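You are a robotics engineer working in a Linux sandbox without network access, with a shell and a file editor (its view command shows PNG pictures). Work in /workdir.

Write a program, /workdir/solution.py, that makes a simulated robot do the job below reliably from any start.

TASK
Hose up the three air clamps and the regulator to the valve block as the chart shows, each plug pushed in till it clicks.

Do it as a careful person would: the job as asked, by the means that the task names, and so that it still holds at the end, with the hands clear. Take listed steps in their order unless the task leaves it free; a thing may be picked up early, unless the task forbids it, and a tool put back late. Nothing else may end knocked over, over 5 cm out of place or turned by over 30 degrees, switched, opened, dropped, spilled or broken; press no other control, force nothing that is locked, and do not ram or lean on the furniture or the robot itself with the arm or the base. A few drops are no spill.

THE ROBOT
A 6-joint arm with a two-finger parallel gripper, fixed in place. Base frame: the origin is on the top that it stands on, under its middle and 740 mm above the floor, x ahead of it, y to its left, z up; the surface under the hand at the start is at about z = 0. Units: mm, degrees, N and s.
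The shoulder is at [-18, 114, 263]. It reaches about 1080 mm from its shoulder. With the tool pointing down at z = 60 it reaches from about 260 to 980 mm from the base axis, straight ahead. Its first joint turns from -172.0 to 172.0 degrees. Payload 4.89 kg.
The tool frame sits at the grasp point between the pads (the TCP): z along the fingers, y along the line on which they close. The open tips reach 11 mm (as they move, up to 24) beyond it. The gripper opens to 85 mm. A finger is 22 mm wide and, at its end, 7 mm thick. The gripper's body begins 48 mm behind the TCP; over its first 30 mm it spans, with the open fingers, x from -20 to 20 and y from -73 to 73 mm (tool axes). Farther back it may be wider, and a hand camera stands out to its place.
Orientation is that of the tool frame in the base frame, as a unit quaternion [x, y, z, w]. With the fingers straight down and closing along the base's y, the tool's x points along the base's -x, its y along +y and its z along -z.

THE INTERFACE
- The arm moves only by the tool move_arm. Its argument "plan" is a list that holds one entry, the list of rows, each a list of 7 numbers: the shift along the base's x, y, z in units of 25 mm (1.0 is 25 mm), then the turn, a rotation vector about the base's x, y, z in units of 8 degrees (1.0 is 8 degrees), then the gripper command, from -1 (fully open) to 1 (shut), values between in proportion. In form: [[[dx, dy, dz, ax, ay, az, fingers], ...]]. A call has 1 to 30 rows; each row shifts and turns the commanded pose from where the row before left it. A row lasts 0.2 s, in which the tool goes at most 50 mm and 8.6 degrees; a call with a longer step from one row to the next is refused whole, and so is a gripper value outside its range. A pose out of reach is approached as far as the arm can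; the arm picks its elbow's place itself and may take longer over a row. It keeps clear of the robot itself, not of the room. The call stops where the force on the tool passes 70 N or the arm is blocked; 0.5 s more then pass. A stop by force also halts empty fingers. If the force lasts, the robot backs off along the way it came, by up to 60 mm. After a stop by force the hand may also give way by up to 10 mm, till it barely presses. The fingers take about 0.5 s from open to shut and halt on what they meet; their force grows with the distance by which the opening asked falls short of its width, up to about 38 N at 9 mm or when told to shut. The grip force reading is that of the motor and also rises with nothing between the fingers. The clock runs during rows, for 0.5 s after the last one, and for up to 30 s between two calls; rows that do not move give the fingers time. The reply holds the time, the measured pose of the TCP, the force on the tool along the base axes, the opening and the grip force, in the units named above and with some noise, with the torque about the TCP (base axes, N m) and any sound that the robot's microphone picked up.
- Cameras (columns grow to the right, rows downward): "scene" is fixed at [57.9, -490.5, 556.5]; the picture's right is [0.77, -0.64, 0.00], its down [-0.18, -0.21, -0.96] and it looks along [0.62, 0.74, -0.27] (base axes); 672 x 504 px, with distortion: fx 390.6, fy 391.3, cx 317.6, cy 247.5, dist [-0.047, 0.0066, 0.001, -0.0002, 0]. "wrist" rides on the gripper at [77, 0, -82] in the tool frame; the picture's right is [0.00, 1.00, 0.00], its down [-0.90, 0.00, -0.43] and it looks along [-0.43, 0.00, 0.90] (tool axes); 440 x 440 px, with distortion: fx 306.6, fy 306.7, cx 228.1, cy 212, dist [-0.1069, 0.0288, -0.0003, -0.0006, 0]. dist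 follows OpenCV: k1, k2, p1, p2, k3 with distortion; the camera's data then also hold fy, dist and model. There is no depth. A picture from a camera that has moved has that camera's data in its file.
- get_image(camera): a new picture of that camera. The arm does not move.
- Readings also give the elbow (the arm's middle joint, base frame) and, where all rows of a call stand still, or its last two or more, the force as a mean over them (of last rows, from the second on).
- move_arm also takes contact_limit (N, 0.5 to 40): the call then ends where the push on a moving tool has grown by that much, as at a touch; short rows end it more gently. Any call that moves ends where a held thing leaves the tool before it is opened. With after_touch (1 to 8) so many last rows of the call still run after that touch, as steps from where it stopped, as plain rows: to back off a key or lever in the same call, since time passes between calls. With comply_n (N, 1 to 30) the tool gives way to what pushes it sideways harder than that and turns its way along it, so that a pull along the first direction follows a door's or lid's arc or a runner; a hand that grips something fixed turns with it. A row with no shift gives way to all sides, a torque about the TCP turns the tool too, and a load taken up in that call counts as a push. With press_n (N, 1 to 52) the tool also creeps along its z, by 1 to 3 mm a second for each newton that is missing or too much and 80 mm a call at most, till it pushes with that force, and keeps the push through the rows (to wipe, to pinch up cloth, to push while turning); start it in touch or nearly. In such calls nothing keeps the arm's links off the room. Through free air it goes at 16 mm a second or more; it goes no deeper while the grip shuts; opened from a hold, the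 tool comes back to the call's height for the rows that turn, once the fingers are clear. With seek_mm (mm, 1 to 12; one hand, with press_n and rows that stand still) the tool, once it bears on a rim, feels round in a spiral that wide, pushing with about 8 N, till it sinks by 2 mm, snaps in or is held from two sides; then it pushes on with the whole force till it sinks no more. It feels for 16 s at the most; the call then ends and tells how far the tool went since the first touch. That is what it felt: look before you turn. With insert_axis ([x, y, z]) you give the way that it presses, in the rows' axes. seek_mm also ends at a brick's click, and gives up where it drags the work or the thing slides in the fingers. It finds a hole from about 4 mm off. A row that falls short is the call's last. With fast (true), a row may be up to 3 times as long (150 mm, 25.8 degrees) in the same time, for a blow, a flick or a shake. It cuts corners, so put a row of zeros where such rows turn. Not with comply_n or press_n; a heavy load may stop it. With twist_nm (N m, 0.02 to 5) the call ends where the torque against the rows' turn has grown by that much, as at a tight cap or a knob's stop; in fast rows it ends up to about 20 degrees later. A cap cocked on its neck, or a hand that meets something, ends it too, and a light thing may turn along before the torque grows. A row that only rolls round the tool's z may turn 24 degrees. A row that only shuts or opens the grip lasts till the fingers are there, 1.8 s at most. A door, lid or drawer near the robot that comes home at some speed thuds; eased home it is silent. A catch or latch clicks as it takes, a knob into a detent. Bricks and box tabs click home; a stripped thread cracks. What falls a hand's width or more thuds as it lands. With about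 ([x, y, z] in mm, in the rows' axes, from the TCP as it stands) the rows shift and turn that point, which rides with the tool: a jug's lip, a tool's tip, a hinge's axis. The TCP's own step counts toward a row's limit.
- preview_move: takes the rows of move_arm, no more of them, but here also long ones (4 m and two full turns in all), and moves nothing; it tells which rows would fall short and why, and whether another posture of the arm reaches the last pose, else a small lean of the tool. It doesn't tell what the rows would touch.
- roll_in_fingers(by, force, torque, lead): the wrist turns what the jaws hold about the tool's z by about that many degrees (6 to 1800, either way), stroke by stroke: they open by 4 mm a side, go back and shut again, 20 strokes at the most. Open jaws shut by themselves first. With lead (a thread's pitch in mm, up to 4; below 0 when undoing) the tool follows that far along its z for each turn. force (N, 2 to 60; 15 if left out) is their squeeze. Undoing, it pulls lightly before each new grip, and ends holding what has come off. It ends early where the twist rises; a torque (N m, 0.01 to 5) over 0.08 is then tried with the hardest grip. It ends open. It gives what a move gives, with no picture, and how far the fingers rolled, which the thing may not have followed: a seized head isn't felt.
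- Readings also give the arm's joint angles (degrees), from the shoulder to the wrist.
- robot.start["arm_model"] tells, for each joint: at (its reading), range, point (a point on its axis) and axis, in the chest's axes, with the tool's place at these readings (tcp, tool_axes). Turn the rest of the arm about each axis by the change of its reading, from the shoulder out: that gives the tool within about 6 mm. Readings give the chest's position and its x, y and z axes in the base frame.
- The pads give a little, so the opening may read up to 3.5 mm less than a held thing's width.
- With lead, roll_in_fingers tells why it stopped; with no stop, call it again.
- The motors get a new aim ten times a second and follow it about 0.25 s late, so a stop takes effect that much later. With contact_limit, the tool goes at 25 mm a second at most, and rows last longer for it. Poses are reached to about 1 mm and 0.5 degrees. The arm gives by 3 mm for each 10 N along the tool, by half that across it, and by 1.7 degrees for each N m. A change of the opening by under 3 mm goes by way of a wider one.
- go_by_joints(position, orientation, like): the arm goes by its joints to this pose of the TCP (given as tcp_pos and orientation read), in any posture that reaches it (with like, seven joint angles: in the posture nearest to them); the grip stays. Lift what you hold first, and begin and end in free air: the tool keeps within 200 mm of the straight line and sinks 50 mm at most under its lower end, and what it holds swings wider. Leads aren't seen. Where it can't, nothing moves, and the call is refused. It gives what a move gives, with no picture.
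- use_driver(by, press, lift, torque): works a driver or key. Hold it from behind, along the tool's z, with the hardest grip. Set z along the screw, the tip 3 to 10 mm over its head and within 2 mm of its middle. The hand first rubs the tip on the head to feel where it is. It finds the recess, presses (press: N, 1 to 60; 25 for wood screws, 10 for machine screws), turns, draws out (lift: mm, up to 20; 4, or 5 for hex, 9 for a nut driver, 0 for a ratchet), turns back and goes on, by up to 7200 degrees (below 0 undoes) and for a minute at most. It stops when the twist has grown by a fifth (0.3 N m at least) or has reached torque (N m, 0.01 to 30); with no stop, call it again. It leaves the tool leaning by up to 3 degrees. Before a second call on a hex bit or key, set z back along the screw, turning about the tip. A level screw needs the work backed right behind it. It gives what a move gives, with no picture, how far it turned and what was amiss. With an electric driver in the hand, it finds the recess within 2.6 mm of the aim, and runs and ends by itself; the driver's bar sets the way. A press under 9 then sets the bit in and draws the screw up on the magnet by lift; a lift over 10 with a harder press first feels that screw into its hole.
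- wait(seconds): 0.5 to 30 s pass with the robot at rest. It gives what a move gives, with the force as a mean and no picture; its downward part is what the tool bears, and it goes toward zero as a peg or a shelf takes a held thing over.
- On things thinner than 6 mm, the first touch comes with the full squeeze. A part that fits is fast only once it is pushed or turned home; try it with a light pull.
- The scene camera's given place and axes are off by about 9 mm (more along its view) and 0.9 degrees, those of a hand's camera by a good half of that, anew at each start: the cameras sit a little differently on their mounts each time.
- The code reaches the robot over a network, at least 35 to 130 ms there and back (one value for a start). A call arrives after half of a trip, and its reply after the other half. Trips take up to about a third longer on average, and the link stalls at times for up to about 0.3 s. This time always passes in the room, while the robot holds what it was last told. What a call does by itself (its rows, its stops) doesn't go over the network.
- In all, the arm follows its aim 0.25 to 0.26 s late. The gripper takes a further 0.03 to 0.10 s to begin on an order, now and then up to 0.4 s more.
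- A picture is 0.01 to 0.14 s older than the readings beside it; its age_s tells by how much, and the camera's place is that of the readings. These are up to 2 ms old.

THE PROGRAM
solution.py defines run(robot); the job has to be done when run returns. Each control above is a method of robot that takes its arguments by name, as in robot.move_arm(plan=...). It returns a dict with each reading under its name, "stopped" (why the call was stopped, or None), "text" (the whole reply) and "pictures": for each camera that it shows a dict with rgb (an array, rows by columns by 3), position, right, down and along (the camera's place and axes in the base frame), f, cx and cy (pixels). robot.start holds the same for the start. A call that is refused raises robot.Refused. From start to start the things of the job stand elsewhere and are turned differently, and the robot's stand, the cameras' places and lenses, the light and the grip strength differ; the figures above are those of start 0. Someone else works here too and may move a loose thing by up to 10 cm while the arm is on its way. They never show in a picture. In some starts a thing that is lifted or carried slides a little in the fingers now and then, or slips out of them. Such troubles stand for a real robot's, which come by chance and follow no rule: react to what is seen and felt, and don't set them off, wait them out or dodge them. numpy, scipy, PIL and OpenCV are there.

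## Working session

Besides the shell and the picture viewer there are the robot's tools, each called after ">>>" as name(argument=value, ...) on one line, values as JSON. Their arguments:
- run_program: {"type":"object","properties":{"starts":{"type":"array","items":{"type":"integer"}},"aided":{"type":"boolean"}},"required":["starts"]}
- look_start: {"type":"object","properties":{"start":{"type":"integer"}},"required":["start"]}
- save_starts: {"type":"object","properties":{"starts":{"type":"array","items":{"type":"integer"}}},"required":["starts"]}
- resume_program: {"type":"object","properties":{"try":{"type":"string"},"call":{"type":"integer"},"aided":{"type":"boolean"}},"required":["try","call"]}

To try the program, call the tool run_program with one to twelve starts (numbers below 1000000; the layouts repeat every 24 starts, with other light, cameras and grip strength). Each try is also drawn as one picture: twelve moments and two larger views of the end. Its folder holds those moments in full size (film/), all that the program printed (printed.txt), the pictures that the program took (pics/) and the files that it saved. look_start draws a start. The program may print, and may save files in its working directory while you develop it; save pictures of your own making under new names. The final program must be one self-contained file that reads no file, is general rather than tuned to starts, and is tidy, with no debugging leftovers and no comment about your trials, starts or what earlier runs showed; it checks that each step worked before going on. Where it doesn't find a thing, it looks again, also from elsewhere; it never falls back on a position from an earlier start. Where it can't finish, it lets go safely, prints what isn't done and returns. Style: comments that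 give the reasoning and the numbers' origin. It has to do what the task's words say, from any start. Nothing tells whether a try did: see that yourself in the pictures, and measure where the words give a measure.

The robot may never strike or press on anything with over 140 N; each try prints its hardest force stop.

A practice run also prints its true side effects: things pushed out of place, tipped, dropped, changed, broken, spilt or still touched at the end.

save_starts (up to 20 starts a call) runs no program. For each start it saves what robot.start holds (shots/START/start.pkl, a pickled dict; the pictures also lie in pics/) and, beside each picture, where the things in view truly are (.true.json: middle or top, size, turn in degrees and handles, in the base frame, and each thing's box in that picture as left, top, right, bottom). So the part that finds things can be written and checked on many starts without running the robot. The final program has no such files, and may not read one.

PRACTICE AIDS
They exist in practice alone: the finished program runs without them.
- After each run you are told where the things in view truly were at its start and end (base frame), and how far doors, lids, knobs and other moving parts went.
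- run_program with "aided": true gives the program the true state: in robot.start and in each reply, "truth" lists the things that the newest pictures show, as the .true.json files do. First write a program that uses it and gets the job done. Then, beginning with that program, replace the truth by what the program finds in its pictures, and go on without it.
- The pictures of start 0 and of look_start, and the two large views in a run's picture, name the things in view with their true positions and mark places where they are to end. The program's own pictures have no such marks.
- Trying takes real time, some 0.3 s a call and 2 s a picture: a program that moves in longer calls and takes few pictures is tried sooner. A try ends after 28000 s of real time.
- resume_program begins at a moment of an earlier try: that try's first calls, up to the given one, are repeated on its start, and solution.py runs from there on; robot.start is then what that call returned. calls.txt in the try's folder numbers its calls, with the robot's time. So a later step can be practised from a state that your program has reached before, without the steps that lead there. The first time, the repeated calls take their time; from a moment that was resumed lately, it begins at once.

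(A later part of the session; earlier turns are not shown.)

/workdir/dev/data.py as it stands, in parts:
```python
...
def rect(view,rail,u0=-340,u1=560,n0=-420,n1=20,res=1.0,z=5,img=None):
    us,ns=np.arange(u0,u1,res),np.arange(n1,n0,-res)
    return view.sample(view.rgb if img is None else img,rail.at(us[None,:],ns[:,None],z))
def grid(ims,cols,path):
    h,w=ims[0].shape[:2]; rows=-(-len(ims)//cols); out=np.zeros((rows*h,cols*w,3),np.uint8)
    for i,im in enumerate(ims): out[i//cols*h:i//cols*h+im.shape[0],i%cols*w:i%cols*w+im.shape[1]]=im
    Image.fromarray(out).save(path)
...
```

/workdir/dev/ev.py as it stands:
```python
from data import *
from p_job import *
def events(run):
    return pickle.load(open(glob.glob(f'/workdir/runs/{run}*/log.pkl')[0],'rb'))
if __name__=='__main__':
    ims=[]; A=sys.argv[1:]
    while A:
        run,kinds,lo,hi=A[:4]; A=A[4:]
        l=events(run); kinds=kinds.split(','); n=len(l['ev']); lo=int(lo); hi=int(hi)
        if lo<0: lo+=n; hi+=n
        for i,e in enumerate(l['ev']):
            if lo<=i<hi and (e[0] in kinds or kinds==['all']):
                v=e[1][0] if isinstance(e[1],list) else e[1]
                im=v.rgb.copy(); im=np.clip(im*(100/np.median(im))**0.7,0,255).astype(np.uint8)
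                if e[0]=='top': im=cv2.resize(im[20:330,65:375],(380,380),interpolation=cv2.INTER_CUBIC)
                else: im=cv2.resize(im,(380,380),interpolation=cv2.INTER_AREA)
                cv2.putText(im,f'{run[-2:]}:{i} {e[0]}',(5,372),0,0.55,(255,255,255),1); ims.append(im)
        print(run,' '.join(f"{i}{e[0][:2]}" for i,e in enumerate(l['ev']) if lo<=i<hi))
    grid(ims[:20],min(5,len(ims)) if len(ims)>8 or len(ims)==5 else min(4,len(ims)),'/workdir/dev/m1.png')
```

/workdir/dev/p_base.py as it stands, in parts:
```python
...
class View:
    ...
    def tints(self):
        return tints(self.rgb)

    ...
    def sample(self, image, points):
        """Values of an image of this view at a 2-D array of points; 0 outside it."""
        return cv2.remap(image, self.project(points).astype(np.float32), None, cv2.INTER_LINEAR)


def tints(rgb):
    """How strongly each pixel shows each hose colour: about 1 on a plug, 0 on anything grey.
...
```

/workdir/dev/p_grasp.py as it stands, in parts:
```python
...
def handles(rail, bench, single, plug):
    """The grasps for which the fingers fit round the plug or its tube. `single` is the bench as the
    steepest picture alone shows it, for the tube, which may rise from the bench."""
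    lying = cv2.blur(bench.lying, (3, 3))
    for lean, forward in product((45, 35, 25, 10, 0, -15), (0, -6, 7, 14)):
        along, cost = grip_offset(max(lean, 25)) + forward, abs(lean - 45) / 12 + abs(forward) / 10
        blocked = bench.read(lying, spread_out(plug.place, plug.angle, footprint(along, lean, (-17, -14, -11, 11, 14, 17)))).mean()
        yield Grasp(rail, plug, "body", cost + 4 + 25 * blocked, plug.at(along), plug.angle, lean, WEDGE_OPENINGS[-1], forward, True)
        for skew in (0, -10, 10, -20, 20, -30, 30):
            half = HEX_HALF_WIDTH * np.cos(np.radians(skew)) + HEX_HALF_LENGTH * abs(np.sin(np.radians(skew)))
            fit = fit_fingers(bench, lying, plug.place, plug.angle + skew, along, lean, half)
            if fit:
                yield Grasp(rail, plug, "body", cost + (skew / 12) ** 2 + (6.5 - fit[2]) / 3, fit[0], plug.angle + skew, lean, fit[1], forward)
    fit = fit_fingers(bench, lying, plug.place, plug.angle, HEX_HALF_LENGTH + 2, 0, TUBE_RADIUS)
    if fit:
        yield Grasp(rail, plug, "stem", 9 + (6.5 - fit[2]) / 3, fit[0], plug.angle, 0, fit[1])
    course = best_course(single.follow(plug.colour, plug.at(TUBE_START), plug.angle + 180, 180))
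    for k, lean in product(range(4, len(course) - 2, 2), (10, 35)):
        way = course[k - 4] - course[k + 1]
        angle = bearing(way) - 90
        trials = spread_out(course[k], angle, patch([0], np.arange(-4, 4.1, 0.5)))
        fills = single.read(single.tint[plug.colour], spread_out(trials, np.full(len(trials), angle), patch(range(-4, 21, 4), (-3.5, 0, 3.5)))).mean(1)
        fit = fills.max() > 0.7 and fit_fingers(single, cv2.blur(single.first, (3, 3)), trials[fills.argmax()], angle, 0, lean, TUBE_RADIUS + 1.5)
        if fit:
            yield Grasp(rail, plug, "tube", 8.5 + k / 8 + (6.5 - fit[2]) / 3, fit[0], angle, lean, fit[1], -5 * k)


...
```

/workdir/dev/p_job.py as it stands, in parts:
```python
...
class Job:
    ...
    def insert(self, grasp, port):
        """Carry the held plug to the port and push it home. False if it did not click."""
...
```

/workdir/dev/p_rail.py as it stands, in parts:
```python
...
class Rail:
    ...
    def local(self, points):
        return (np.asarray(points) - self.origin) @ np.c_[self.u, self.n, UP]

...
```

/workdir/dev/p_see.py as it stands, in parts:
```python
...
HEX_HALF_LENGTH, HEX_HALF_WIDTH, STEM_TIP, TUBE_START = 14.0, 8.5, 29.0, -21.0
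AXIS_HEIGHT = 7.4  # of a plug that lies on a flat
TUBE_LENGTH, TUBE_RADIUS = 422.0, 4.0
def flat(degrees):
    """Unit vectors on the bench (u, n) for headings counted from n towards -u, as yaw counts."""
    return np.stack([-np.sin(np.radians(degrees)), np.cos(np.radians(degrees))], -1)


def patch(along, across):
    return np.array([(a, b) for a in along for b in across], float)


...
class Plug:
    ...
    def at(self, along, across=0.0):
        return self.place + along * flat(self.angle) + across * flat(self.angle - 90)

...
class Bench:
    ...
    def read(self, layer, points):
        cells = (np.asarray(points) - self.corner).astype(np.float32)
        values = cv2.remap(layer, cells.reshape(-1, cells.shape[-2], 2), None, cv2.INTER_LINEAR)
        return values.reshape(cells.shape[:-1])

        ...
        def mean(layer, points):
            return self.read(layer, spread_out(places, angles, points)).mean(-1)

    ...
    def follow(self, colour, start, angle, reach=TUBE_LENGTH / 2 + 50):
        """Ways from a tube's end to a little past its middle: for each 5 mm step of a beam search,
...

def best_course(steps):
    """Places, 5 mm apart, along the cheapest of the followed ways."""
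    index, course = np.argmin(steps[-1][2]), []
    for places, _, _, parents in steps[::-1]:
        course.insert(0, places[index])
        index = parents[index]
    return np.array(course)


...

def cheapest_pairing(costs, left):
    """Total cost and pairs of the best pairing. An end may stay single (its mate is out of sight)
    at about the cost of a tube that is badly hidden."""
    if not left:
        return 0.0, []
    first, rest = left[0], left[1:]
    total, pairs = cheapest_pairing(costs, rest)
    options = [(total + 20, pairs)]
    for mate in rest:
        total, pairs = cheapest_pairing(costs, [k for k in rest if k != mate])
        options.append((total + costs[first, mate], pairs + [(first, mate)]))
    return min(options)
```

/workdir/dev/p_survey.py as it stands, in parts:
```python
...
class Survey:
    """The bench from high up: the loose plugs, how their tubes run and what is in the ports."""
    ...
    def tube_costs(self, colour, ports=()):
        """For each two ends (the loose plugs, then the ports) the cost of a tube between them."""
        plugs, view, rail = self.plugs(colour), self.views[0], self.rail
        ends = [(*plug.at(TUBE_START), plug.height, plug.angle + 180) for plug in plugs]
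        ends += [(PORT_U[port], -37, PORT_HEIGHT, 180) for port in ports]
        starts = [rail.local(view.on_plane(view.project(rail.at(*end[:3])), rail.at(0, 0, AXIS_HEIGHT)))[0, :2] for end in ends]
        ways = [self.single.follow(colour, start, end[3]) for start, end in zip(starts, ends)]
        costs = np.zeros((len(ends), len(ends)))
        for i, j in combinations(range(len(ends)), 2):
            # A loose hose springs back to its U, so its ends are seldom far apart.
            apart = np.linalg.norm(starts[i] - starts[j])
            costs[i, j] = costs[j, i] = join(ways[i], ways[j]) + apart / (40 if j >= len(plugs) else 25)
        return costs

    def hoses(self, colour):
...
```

View /workdir/dev/m1.png

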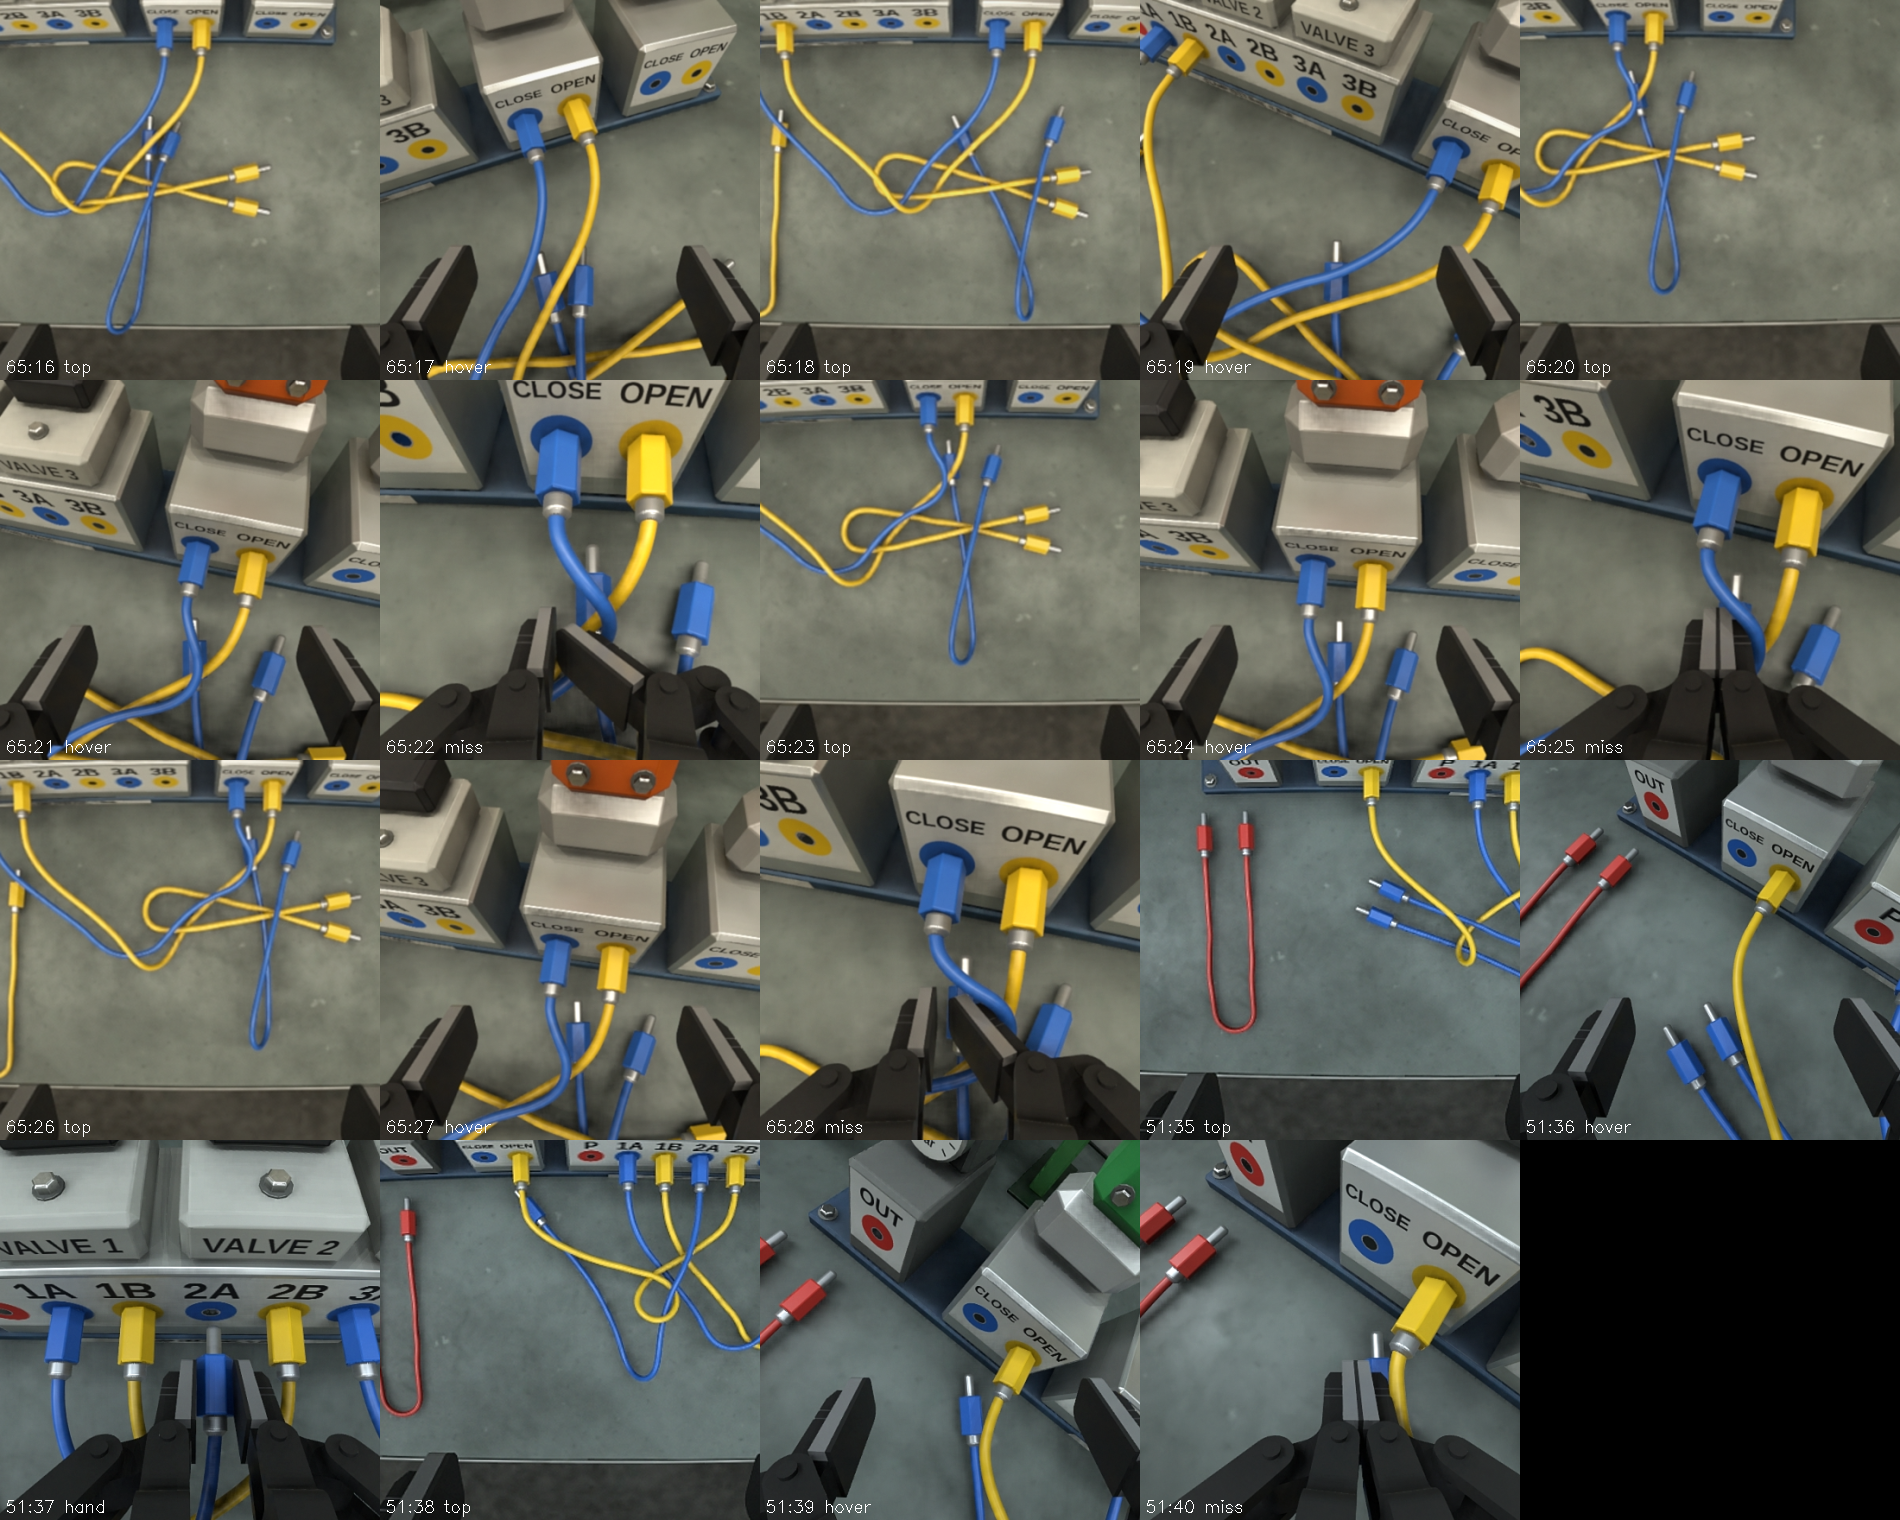

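```bash
cd /workdir/dev && grep -h "96 N" ../runs/019_start65/out.txt; python3 ev.py 019_start48 top 28 42 019_start59 all 34 40 019_start63 all 42 45 019_start71 top 15 25 019_start71 top 40 46 >/dev/null
```

```text
STOP stopped in row 3: the force on the tool passed its limit at 96 N (the readings are from after the stop); the commanded pose is now the measured one True [ 725.  -121.2   94. ] [ 732. -124.  155.] [-31.7, 51.0, 0.0, 70.1, 87.1, 62.3, 40.2]
```

View /workdir/dev/m1.png

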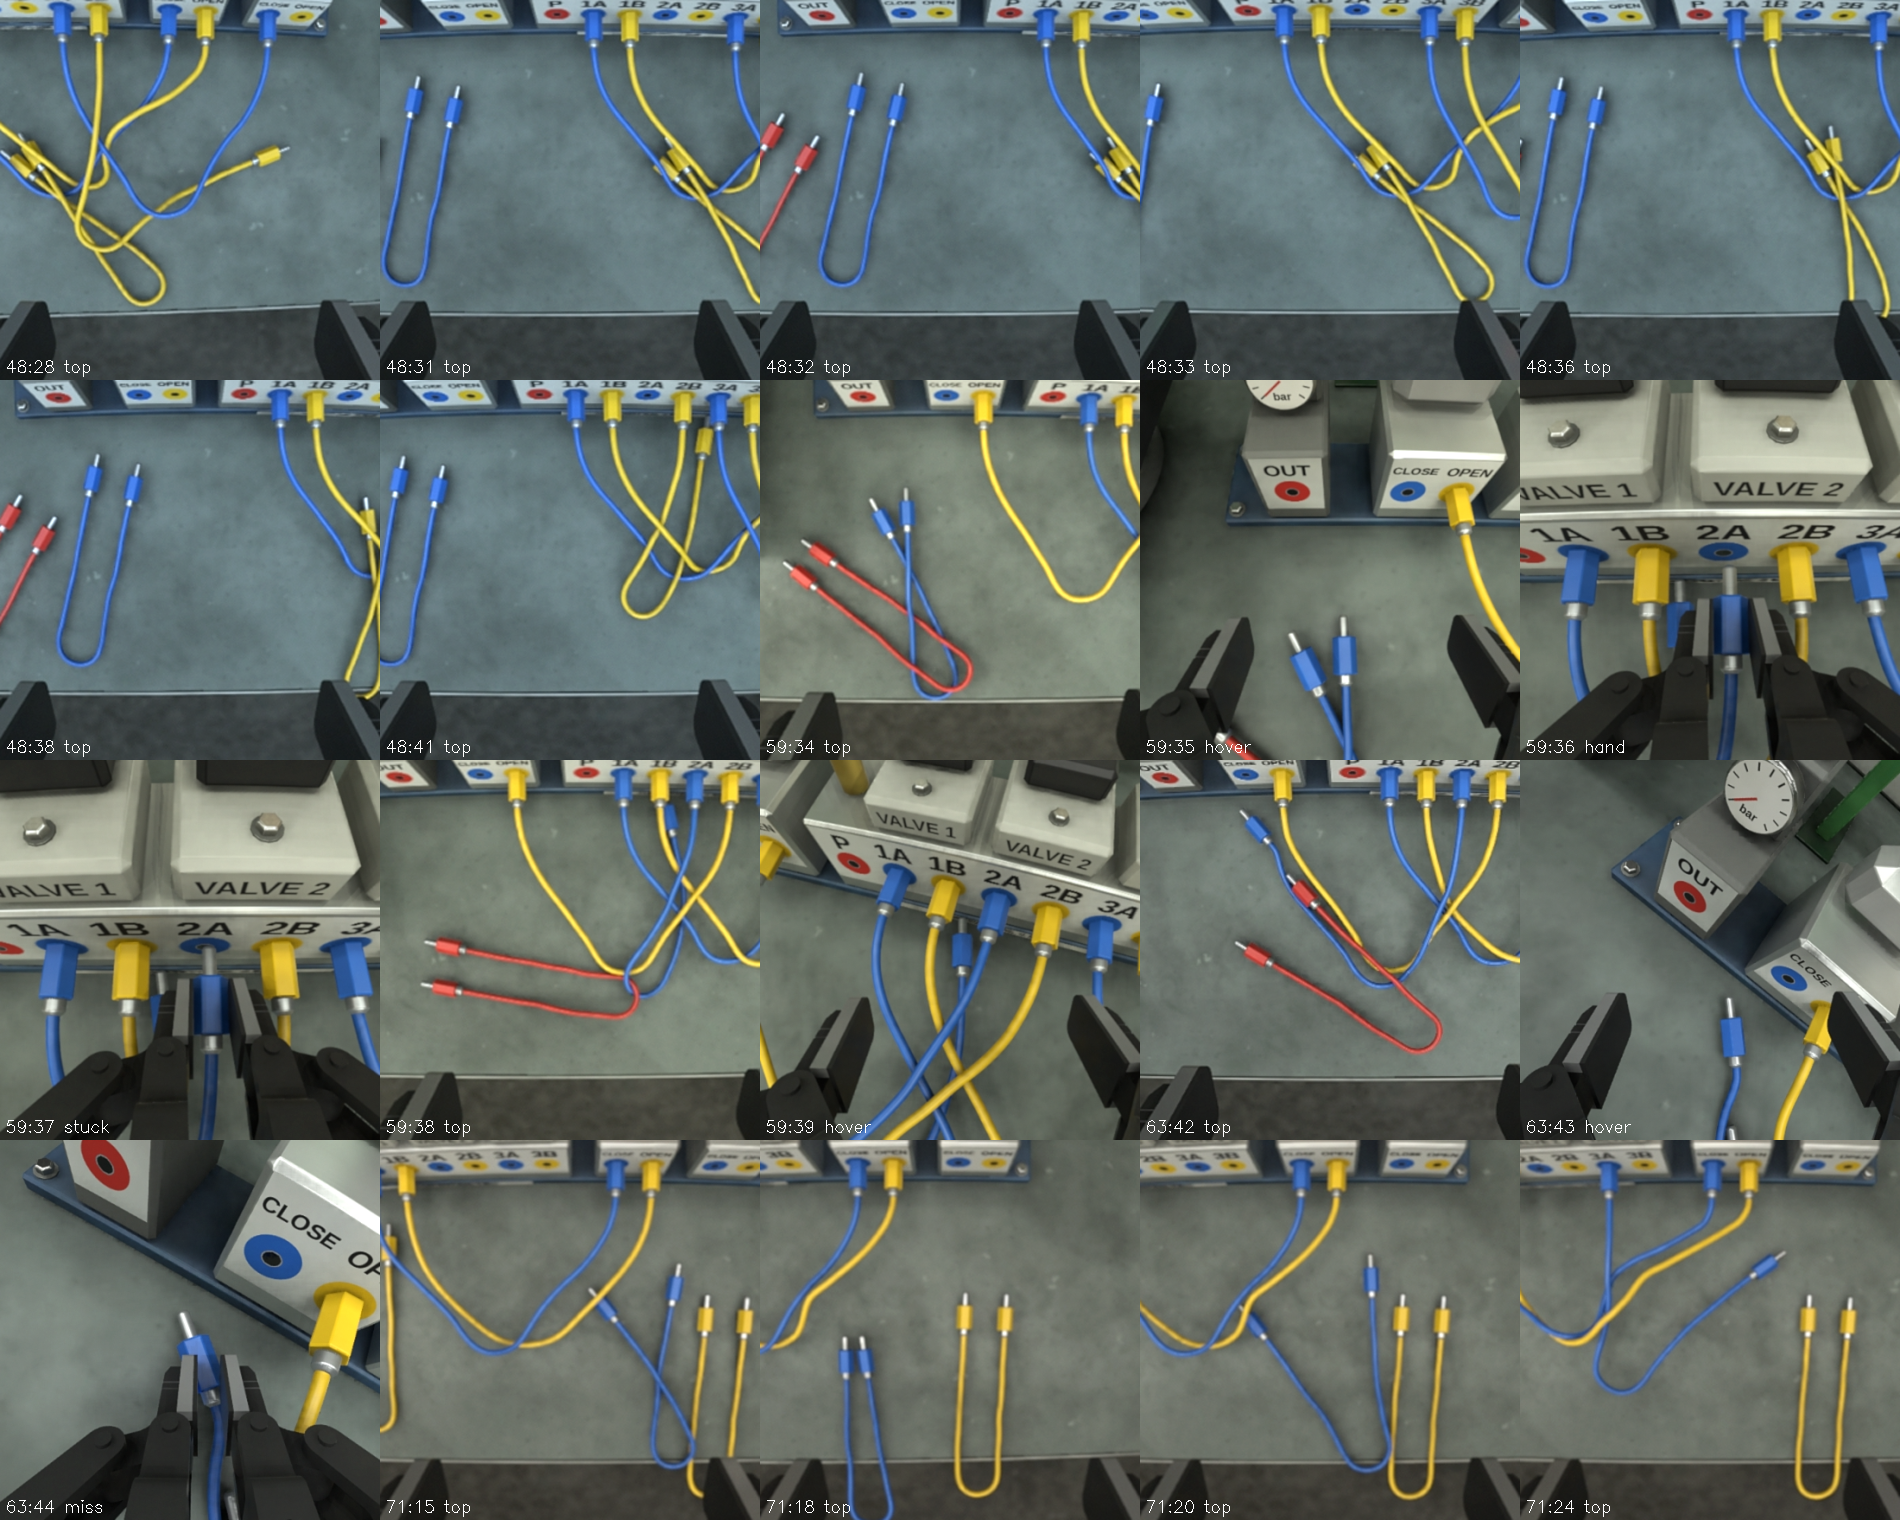

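```bash
cd /workdir/dev && python3 - <<'EOF'
s=open('p_see.py').read()
a=s.index("def best_course("); b=s.index("def cheapest_pairing(")
s=s[:a]+'''def way_to(steps, last, index):
    """Places, 5 mm apart, along the followed way that ends in this state."""
    way = []
    for places, _, _, parents in steps[last::-1]:
        way.insert(0, places[index])
        index = parents[index]
    return np.array(way)


def join(one, other):
    """Cost and course of the best tube of the right length made of two followed halves."""
    middle = int(TUBE_LENGTH / 10)
    near = range(middle - 9, len(other))
    # With the root of its cost as a further coordinate, the nearest state is the cheapest to join.
    states = np.vstack([np.c_[other[k][0] / 3, -3 * flat(other[k][1]),
                              np.sqrt(other[k][2] + ((5 * (middle + k + 2) - TUBE_LENGTH) / 14) ** 2)] for k in near])
    origins = [(k, i) for k in near for i in range(len(other[k][0]))]
    places, angles, costs, _ = one[middle]
    gaps, partners = cKDTree(states).query(np.c_[places / 3, 3 * flat(angles), 0 * costs])
    best = np.argmin(costs + gaps ** 2)
    return costs[best] + gaps[best] ** 2, np.vstack([way_to(one, middle, best), way_to(other, *origins[partners[best]])[::-1]])


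'''+s[b:]
open('p_see.py','w').write(s)
s=open('p_grasp.py').read()
s=s.replace("""    course = best_course(single.follow(plug.colour, plug.at(TUBE_START), plug.angle + 180, 180))
""","""    steps = single.follow(plug.colour, plug.at(TUBE_START), plug.angle + 180, 180)
    course = way_to(steps, len(steps) - 1, 0)
""")
open('p_grasp.py','w').write(s)
s=open('p_survey.py').read()
s=s.replace('''"""For each two ends (the loose plugs, then the ports) the cost of a tube between them."""''','''"""For each two ends (the loose plugs, then the ports) the cost and course of a tube between them."""''')
s=s.replace("        costs = np.zeros((len(ends), len(ends)))\n","        costs, courses = np.zeros((len(ends), len(ends))), {}\n")
s=s.replace("""            apart = np.linalg.norm(starts[i] - starts[j])
            costs[i, j] = costs[j, i] = join(ways[i], ways[j]) + apart / (40 if j >= len(plugs) else 25)
        return costs
""","""            cost, courses[i, j] = join(ways[i], ways[j])
            costs[i, j] = costs[j, i] = cost + np.linalg.norm(starts[i] - starts[j]) / (40 if j >= len(plugs) else 25)
        return costs, courses

    def tube_height(self, colour, stretch):
        \"\"\"The height at which the other pictures agree best with the first on a stretch of tube.\"\"\"
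        rail, first = self.rail, self.views[0]
        points = (stretch[:, None] + patch((-4, -2, 0, 2, 4), (-4, -2, 0, 2, 4))).reshape(-1, 2)
        weights, points = self.single.read(self.single.tint[colour], points), rail.at(*points.T, AXIS_HEIGHT)
        heights = np.arange(0, 32.0)
        lifted = first.at + (points - first.at) * ((rail.local(first.at)[2] - heights) / (rail.local(first.at)[2] - AXIS_HEIGHT))[:, None, None]
        agreement = sum(view.sample(view.tints[colour], lifted) @ weights for view in self.views[1:])
        return heights[ndimage.gaussian_filter1d(agreement, 1.5).argmax()]
""")
open('p_survey.py','w').write(s)
EOF
cat > t_tw.py <<'EOF'
from ev import *
tiles=[]
for s in (48,50,51,59,63,64,65,66,71):
    l=events(f'019_start{s}'); rail=l['rail']; shown=[]
    for i,e in enumerate(l['ev']):
        if e[0]!='top' or len(e[2]) not in (0,4,6,8,10,12): continue
        if any(k==len(e[2]) for k in [x[0] for x in shown]) and s not in(71,48,65): continue
        if sum(k==len(e[2]) for k in [x[0] for x in shown])>2: continue
        shown.append((len(e[2]),)); sv=Survey(rail,e[1]); eye=rail.local(e[1][0].at)[0]
        for c in COLOURS:
            plugs=sv.plugs(c)
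            if len(plugs)<2: continue
            costs,courses=sv.tube_costs(c)
            for a,b in cheapest_pairing(costs,list(range(len(plugs))))[1]:
                co=courses[a,b]; n=len(co); h=n//2
                A,B=co[:h-5],co[::-1][:h-5]
                d=np.linalg.norm(A[:,None]-B,axis=2); ia,ib=np.unravel_index(d.argmin(),d.shape)
                if d.min()>9: continue
                mid=co.mean(0)
                if any(x[1:] and x[1]==c and np.linalg.norm(x[2]-mid)<8 for x in shown): continue
                shown.append((-1,c,mid))
                hs=[[sv.tube_height(c,W[max(k+lo,0):max(k+hi,1)]) for lo,hi in ((-10,-3),(4,11))] for W,k in ((A,ia),(B,ib))]
                im=rect(e[1][0],rail,mid[0]-135,mid[0]+135-1e-6,mid[1]-125+1e-6,mid[1]+145,1.0,AXIS_HEIGHT).copy()
                im=np.clip(im*(100/np.median(e[1][0].rgb))**0.7,0,255).astype(np.uint8)
                px=lambda q:np.round(np.c_[(np.array(q)[:,0]-mid[0]+135),(mid[1]+145-np.array(q)[:,1])]).astype(np.int32)
                for q in px(A[::3]): cv2.circle(im,tuple(q),1,(255,255,255),-1)
                for q in px(B[::3]): cv2.circle(im,tuple(q),1,(0,0,0),-1)
                cv2.putText(im,f'{s}:{i} W{hs[0][0]:.0f},{hs[0][1]:.0f} K{hs[1][0]:.0f},{hs[1][1]:.0f} d{d.min():.0f}@{ia*5}',(2,262),0,0.5,(255,255,255),1)
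                tiles.append(im)
print(len(tiles)); grid(tiles[:28],7,'m1.png')
EOF
time python3 t_tw.py
```

```text
Traceback (most recent call last):
  File "/workdir/dev/t_tw.py", line 22, in <module>
    hs=[[sv.tube_height(c,W[max(k+lo,0):max(k+hi,1)]) for lo,hi in ((-10,-3),(4,11))] for W,k in ((A,ia),(B,ib))]
         ~~~~~~~~~~~~~~^^^^^^^^^^^^^^^^^^^^^^^^^^^^^^
  File "/workdir/dev/p_survey.py", line 61, in tube_height
    weights, points = self.single.read(self.single.tint[colour], points), rail.at(*points.T, AXIS_HEIGHT)
                      ~~~~~~~~~~~~~~~~^^^^^^^^^^^^^^^^^^^^^^^^^^^^^^^^^^
  File "/workdir/dev/p_see.py", line 114, in read
    values = cv2.remap(layer, cells.reshape(-1, cells.shape[-2], 2), None, cv2.INTER_LINEAR)
                              ~~~~~~~~~~~~~^^^^^^^^^^^^^^^^^^^^^^^^
ValueError: cannot reshape array of size 0 into shape (0,2)

real	1m28.244s
user	1m28.081s
sys	0m3.056s
```

```bash
cd /workdir/dev && ls -la && wc -l p_*.py && cat p_base.py p_kin.py p_arm.py
```

```text
total 7652
drwxr-xr-x 4 agent agent    4096 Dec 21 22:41 .
drwxr-xr-x 7 agent agent    4096 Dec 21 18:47 ..
drwxr-xr-x 2 agent agent    4096 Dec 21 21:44 __pycache__
-rw-r--r-- 1 agent agent    2471 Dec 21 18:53 ba0.py
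drwxr-xr-x 2 agent agent    4096 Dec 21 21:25 bak
-rw-r--r-- 1 agent agent    1115 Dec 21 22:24 brief.py
-rw-r--r-- 1 agent agent    1167 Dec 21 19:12 col.py
-rw-r--r-- 1 agent agent       6 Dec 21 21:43 current.txt
-rw-r--r-- 1 agent agent    1529 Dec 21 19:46 data.py
-rw-r--r-- 1 agent agent    1099 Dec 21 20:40 ev.py
-rw-r--r-- 1 agent agent    1009 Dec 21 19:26 kin.py
-rw-r--r-- 1 agent agent    2128 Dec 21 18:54 lib0.py
-rw-r--r-- 1 agent agent 3348709 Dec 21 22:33 m1.png
-rw-r--r-- 1 agent agent 2441569 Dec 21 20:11 m2.png
-rw-r--r-- 1 agent agent     820 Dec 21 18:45 mont.py
-rw-r--r-- 1 agent agent    5118 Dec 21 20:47 p_arm.py
-rw-r--r-- 1 agent agent    6398 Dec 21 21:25 p_base.py
-rw-r--r-- 1 agent agent   11140 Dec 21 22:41 p_grasp.py
-rw-r--r-- 1 agent agent   20703 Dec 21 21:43 p_job.py
-rw-r--r-- 1 agent agent    1912 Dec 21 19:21 p_kin.py
-rw-r--r-- 1 agent agent    5228 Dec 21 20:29 p_rail.py
-rw-r--r-- 1 agent agent   12013 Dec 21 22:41 p_see.py
-rw-r--r-- 1 agent agent    3293 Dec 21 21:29 p_setup.py
-rw-r--r-- 1 agent agent    5192 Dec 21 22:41 p_survey.py
-rw-r--r-- 1 agent agent    1306 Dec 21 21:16 resume.py
-rw-r--r-- 1 agent agent      21 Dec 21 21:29 resume.txt
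-rw-r--r-- 1 agent agent     596 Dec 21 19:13 t1.py
-rw-r--r-- 1 agent agent     400 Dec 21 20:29 t_all.py
-rw-r--r-- 1 agent agent    2102 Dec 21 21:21 t_hid.py
-rw-r--r-- 1 agent agent     698 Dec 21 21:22 t_lay.py
-rw-r--r-- 1 agent agent     978 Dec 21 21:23 t_r3.py
-rw-r--r-- 1 agent agent     946 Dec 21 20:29 t_reach.py
-rw-r--r-- 1 agent agent    1167 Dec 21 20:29 t_reach2.py
-rw-r--r-- 1 agent agent     726 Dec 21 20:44 t_seat.py
-rw-r--r-- 1 agent agent     557 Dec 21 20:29 t_see.py
-rw-r--r-- 1 agent agent     822 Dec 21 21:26 t_sv.py
-rw-r--r-- 1 agent agent    1042 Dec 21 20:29 t_trace.py
-rw-r--r-- 1 agent agent    1933 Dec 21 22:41 t_tw.py
-rw-r--r-- 1 agent agent     614 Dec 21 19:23 tri.py
-rw-r--r-- 1 agent agent     255 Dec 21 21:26 x_go.py
-rw-r--r-- 1 agent agent     853 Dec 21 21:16 x_seek.py
-rw-r--r-- 1 agent agent 1823066 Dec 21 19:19 z.png
  110 p_arm.py
  145 p_base.py
  184 p_grasp.py
  386 p_job.py
   37 p_kin.py
  110 p_rail.py
  222 p_see.py
   71 p_setup.py
   83 p_survey.py
 1348 total
from dataclasses import dataclass, field, replace
from functools import cached_property
from itertools import combinations, product

import numpy as np
import cv2
from scipy import ndimage
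from scipy.optimize import least_squares
from scipy.spatial import cKDTree
from scipy.spatial.transform import Rotation

UP = np.array([0.0, 0.0, 1.0])
COLOURS = ("red", "blue", "yellow")


class GiveUp(Exception):
    """The job cannot be carried on."""


def heading(degrees):
    return np.array([np.cos(np.radians(degrees)), np.sin(np.radians(degrees)), 0.0])


def wrap(degrees):
    return (degrees + 180.0) % 360.0 - 180.0


def bearing(vector):
    return np.degrees(np.arctan2(vector[1], vector[0]))


def hand(yaw, lean):
    """Tool orientation whose fingers point `lean` degrees from straight down towards `yaw`.

    The fingers close level and across that heading; the camera is on the leading side.
    """
    ahead, s, c = heading(yaw), np.sin(np.radians(lean)), np.cos(np.radians(lean))
    x, z = ahead * c + UP * s, ahead * s - UP * c
    return Rotation.from_matrix(np.c_[x, np.cross(z, x), z])


class View:
    """A picture with its lens and its place. `mount` corrects the camera's seat on the hand:
    a shift (mm) and a rotation vector (degrees) in the camera's own axes."""

    def __init__(self, picture, mount=(0, 0, 0, 0, 0, 0)):
        self.rgb = np.asarray(picture["rgb"])
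        self.K = np.array([[picture["f"], 0, picture["cx"]],
                           [0, picture.get("fy", picture["f"]), picture["cy"]], [0, 0, 1.0]])
        self.dist = np.array(picture.get("dist", np.zeros(5)), float)
        self.told_at = np.array(picture["position"], float)
        self.told_axes = Rotation.from_matrix(np.c_[picture["right"], picture["down"], picture["along"]]).as_matrix()
        self.seat(mount)

    @cached_property
    def tints(self):
        return tints(self.rgb)

    def seat(self, mount):
        self.at = self.told_at + self.told_axes @ np.array(mount[:3], float)
        self.axes = self.told_axes @ Rotation.from_rotvec(np.array(mount[3:], float), degrees=True).as_matrix()

    def project(self, points):
        """Pixels of points; those behind or far beside the lens land outside the picture."""
        c = (np.asarray(points, float) - self.at) @ self.axes
        depth = np.maximum(c[..., 2], 1e-3)
        x, y = np.clip(c[..., 0] / depth, -2, 2), np.clip(c[..., 1] / depth, -2, 2)
        k1, k2, p1, p2, k3 = self.dist
        r2 = x * x + y * y
        gain = 1 + r2 * (k1 + r2 * (k2 + r2 * k3))
        u = x * gain + 2 * p1 * x * y + p2 * (r2 + 2 * x * x)
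        v = y * gain + p1 * (r2 + 2 * y * y) + 2 * p2 * x * y
        pixels = np.stack([u * self.K[0, 0] + self.K[0, 2], v * self.K[1, 1] + self.K[1, 2]], -1)
        return np.where(c[..., 2:] > 1, pixels, -1000.0)

    def straighten(self, pixels):
        """Pixels as points on the plane one unit ahead of an ideal lens."""
        return cv2.undistortPoints(np.asarray(pixels, float).reshape(-1, 1, 2), self.K, self.dist)[:, 0]

    def on_plane(self, pixels, origin, normal=UP):
        flat = self.straighten(pixels)
        rays = np.c_[flat, np.ones(len(flat))] @ self.axes.T
        reach = (np.asarray(origin) - self.at) @ normal / (rays @ normal)
        return self.at + rays * np.where(reach > 0, reach, 1e6)[:, None]

    def sees(self, points, margin=0):
        pixels = self.project(points)
        return np.all((pixels >= margin) & (pixels <= np.array(self.rgb.shape[1::-1]) - 1 - margin), -1)

    def sample(self, image, points):
        """Values of an image of this view at a 2-D array of points; 0 outside it."""
        return cv2.remap(image, self.project(points).astype(np.float32), None, cv2.INTER_LINEAR)


def tints(rgb):
    """How strongly each pixel shows each hose colour: about 1 on a plug, 0 on anything grey.

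    The colour cast is taken out first: most of any picture here is grey. The strength is the
    saturation, which hardly depends on the light (0.6 on all three plastics). Hue limits lie
    halfway to the nearest other paint, the orange clamp and the green frames.
    """
    pixels = rgb[::4, ::4].reshape(-1, 3).astype(np.float32) + 1
    pixels = pixels[(pixels.max(1) < 250) & (pixels.mean(1) >= np.percentile(pixels.mean(1), 30))]
    cast = np.median(pixels / pixels.mean(1, keepdims=True), 0)
    r, g, b = np.moveaxis(rgb.astype(np.float32) / cast, -1, 0)
    bright = np.maximum(np.maximum(r, g), b) + 12
    warm = (g - b) / np.maximum(r - b, 1)
    cool = (g - r) / np.maximum(b - r, 1)
    chromas = {"red": (r - np.maximum(g, b)) * (warm < 0.2) * (warm > -0.4),
               "yellow": (r - b) * (warm > 0.5) * (warm < 1.15),
               "blue": (b - r) * (cool > -0.05) * (cool < 0.65)}
    result = {}
    for colour, chroma in chromas.items():
        chroma = np.maximum(chroma * (bright > 45), 0).astype(np.float32)
        # Blur widens what is saturated, so an edge is put where the chroma is down to about half.
        share = chroma / (cv2.dilate(chroma, np.ones((5, 5))) + 1)
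        result[colour] = (np.clip(chroma / bright / 0.5, 0, 1) * np.clip((share - 0.25) / 0.35, 0, 1)).astype(np.float32)
    return result


def rough_hose_area(views):
    """Middle of the hoses on the bench and the direction in which they are spread, or None.

    Yellow is used since nothing else on the bench has it. Its lines on the chart are told apart
    by their white ground.
    """
    cells = []
    for view in views:
        bright = view.rgb.max(2)
        ground = cv2.medianBlur(view.rgb.min(2), 15)
        rows, cols = np.nonzero((view.tints["yellow"] > 0.55) & (ground < 0.72 * bright))
        if len(rows):
            points = view.on_plane(np.c_[cols, rows], 5 * UP)[:, :2]
            cells += list(np.round(points[np.linalg.norm(points, axis=1) < 1100] / 10))
    if len(cells) < 20:
        return None
    cells = np.unique(cells, axis=0) * 10
    # Keep the densest patch of the size that three hoses lying abreast can have.
    tree = cKDTree(cells)
    middle = cells[np.argmax(tree.query_ball_point(cells, 250, return_length=True))]
    for _ in range(3):
        patch = cells[tree.query_ball_point(middle, 350)]
        middle = patch.mean(0)
    spread = np.linalg.svd(patch - middle, full_matrices=False)[2][0]
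    return np.r_[middle, 0], bearing(spread if spread @ middle > 0 else -spread)
from p_base import *  #DEV


class Kinematics:
    """The arm's joints for a tool pose, to tell in advance how far it has to stretch."""

    def __init__(self, start):
        model = start["arm_model"]
        self.real = [i for i, axis in enumerate(model["axis"]) if np.any(axis)]
        self.rest, self.range, self.points, self.axes = (
            np.array(model[key], float)[self.real] for key in ("at", "range", "point", "axis"))
        chest = np.array(start["chest position"], float)
        self.points += chest
        self.tcp, self.tool = model["tcp"] + chest, np.array(model["tool_axes"], float).T

    def chain(self, joints):
        """Points on the joints' axes, the axes, and the tool's place and axes."""
        turn, shift, points, axes = np.eye(3), np.zeros(3), [], []
        for point, axis, angle in zip(self.points, self.axes, np.radians(joints - self.rest)):
            points.append(turn @ point + shift)
            axes.append(turn @ axis)
            step = cv2.Rodrigues(axes[-1] * angle)[0]
            turn, shift = step @ turn, step @ (shift - points[-1]) + points[-1]
        return np.array(points), np.array(axes), turn @ self.tcp + shift, turn @ self.tool

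    def solve(self, pose, joints):
        """Joints for the pose in the posture of the given ones, or None (damped Newton steps)."""
        wanted = pose[1].as_matrix()
        for _ in range(60):
            points, axes, tcp, tool = self.chain(joints)
            miss = np.r_[(pose[0] - tcp) / 300, cv2.Rodrigues(wanted @ tool.T)[0].ravel()]
            if np.linalg.norm(miss) < 1e-3:
                return joints
            jacobian = np.c_[np.cross(axes, tcp - points) / 300, axes].T
            step = np.degrees(jacobian.T @ np.linalg.solve(jacobian @ jacobian.T + 2e-3 * np.eye(6), miss))
            joints = np.clip(joints + step / max(1, abs(step).max() / 20), *self.range.T)
        return None
from p_kin import *  #DEV

# The camera's seat in the tool frame and its lean towards the fingers, from the robot's data sheet.
CAMERA_AT = np.array([77.0, 0.0, -82.0])
CAMERA_LEAN = 25.5


def camera_pose(eye, yaw, lean=CAMERA_LEAN):
    """Tool pose that puts the hand camera at `eye`; with the default lean it looks straight down."""
    turn = hand(yaw, lean)
    return np.asarray(eye) - turn.apply(CAMERA_AT), turn


def turned(pose, pivot, rotation_vector):
    """The pose swung about a point (degrees)."""
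    turn = Rotation.from_rotvec(rotation_vector, degrees=True)
    return pivot + turn.apply(pose[0] - pivot), turn * pose[1]


class Arm:
    """Moves in absolute poses. Rows are relative to the commanded pose, so that is kept here."""

    def __init__(self, robot):
        self.robot = robot
        self.reply = robot.start
        self.kinematics = Kinematics(robot.start)
        self.aim = self.pose()
        self.grip = 1 - 2 * min(self.reply["opening"], 85) / 85
        self.mount = np.zeros(6)
        self.sounds = []

    def pose(self):
        return np.array(self.reply["tcp_pos"], float), Rotation.from_quat(self.reply["orientation"])

    def force(self):
        return np.array(self.reply.get("mean force", self.reply["ft_force"]), float)

    def reaches(self, *poses, bent=30):
        """Whether the poses leave the elbow bent by so many degrees and the arm clear of itself.
        A flatter upper arm would come down on the clamps, which end 50 mm below the shoulder."""
        joints = np.array(self.reply["joint angles"], float)[self.kinematics.real]
        for pose in poses:
            joints = self.kinematics.solve(pose, joints)
            if joints is None or joints[1] > 82 or not bent < joints[2] < 150 or joints[4] < 15 or abs(joints[5]) > 165:
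                return False
        return True

    def send(self, rows, **options):
        """Run rows of (shift in mm, turn in degrees). Returns False if they did not all run."""
        for first in range(0, len(rows), 30):
            part = rows[first:first + 30]
            plan = [[*map(float, np.r_[np.divide(d, 25), np.divide(w, 8)]), float(self.grip)] for d, w in part]
            self.reply = self.robot.move_arm(plan=[plan], **options)
            if self.reply.get("heard"):
                self.sounds.append(str(self.reply["heard"]))
            for d, w in part:
                self.aim = self.aim[0] + d, Rotation.from_rotvec(w, degrees=True) * self.aim[1]
            place, turn = self.pose()
            astray = np.linalg.norm(place - self.aim[0]) > 8 or (turn * self.aim[1].inv()).magnitude() > 0.06
            if self.reply["stopped"] or astray or "press_n" in options:
                if "contact_limit" not in options and "press_n" not in options:  #DEV
                    print("STOP", self.reply["stopped"], astray, place, self.aim[0].round(), self.reply["joint angles"])  #DEV
                self.aim = place, turn
                return False
        return True

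    def rows_to(self, poses, step):
        rows, (p0, r0) = [], self.aim
        for p, r in poses:
            d, w = np.asarray(p) - p0, (r * r0.inv()).as_rotvec(degrees=True)
            count = int(np.ceil(max(np.linalg.norm(d) / step, np.linalg.norm(w) / min(8, step / 3), 1)))
            rows += [(d / count, w / count)] * count
            p0, r0 = np.asarray(p), r
        return rows

    def go(self, *poses, step=45, opening=None, rest=0, **options):
        """Straight lines through the poses, `step` mm a row; `rest` still rows let the arm settle."""
        if opening is not None:
            self.grip = 1 - 2 * opening / 85
        return self.send(self.rows_to(poses, step) + [(np.zeros(3), np.zeros(3))] * rest, **options)

    def shift(self, by, **options):
        return self.go((self.aim[0] + by, self.aim[1]), **options)

    def relax(self, way):
        """After a push the aim lies deeper than the tool. Ease off, then take the aim from the tool."""
        for _ in range(4):
            push = -self.force() @ way
            if push < 2:
                break
            self.shift(-0.2 * push * way, rest=2)
        self.aim = self.pose()

    def fingers(self, opening, rows=3):
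        self.go(opening=opening, rest=rows)

    def swing(self, pose):
        """Up, round the first joint and down. A straight line could fold the elbow out backwards."""
        (p0, r0), (p1, r1) = self.aim, pose
        hub = self.kinematics.points[0] * [1, 1, 0] + max(p0[2] + 30, p1[2]) * UP
        radii = [np.linalg.norm((p - hub)[:2]) for p in (p0, p1)]
        start, sweep = bearing(p0 - hub), bearing(p1 - hub) - bearing(p0 - hub)
        turn = (r1 * r0.inv()).as_rotvec()
        arc = [(hub + np.interp(t, [0, 1], radii) * heading(start + t * sweep), Rotation.from_rotvec(t * turn) * r0)
               for t in np.linspace(0, 1, 7)]
        return self.go(*arc, pose, opening=85, rest=1)

    def look(self, camera="wrist"):
        picture = self.robot.get_image(camera=camera)["pictures"][camera]
        return View(picture, self.mount) if camera == "wrist" else View(picture)
```

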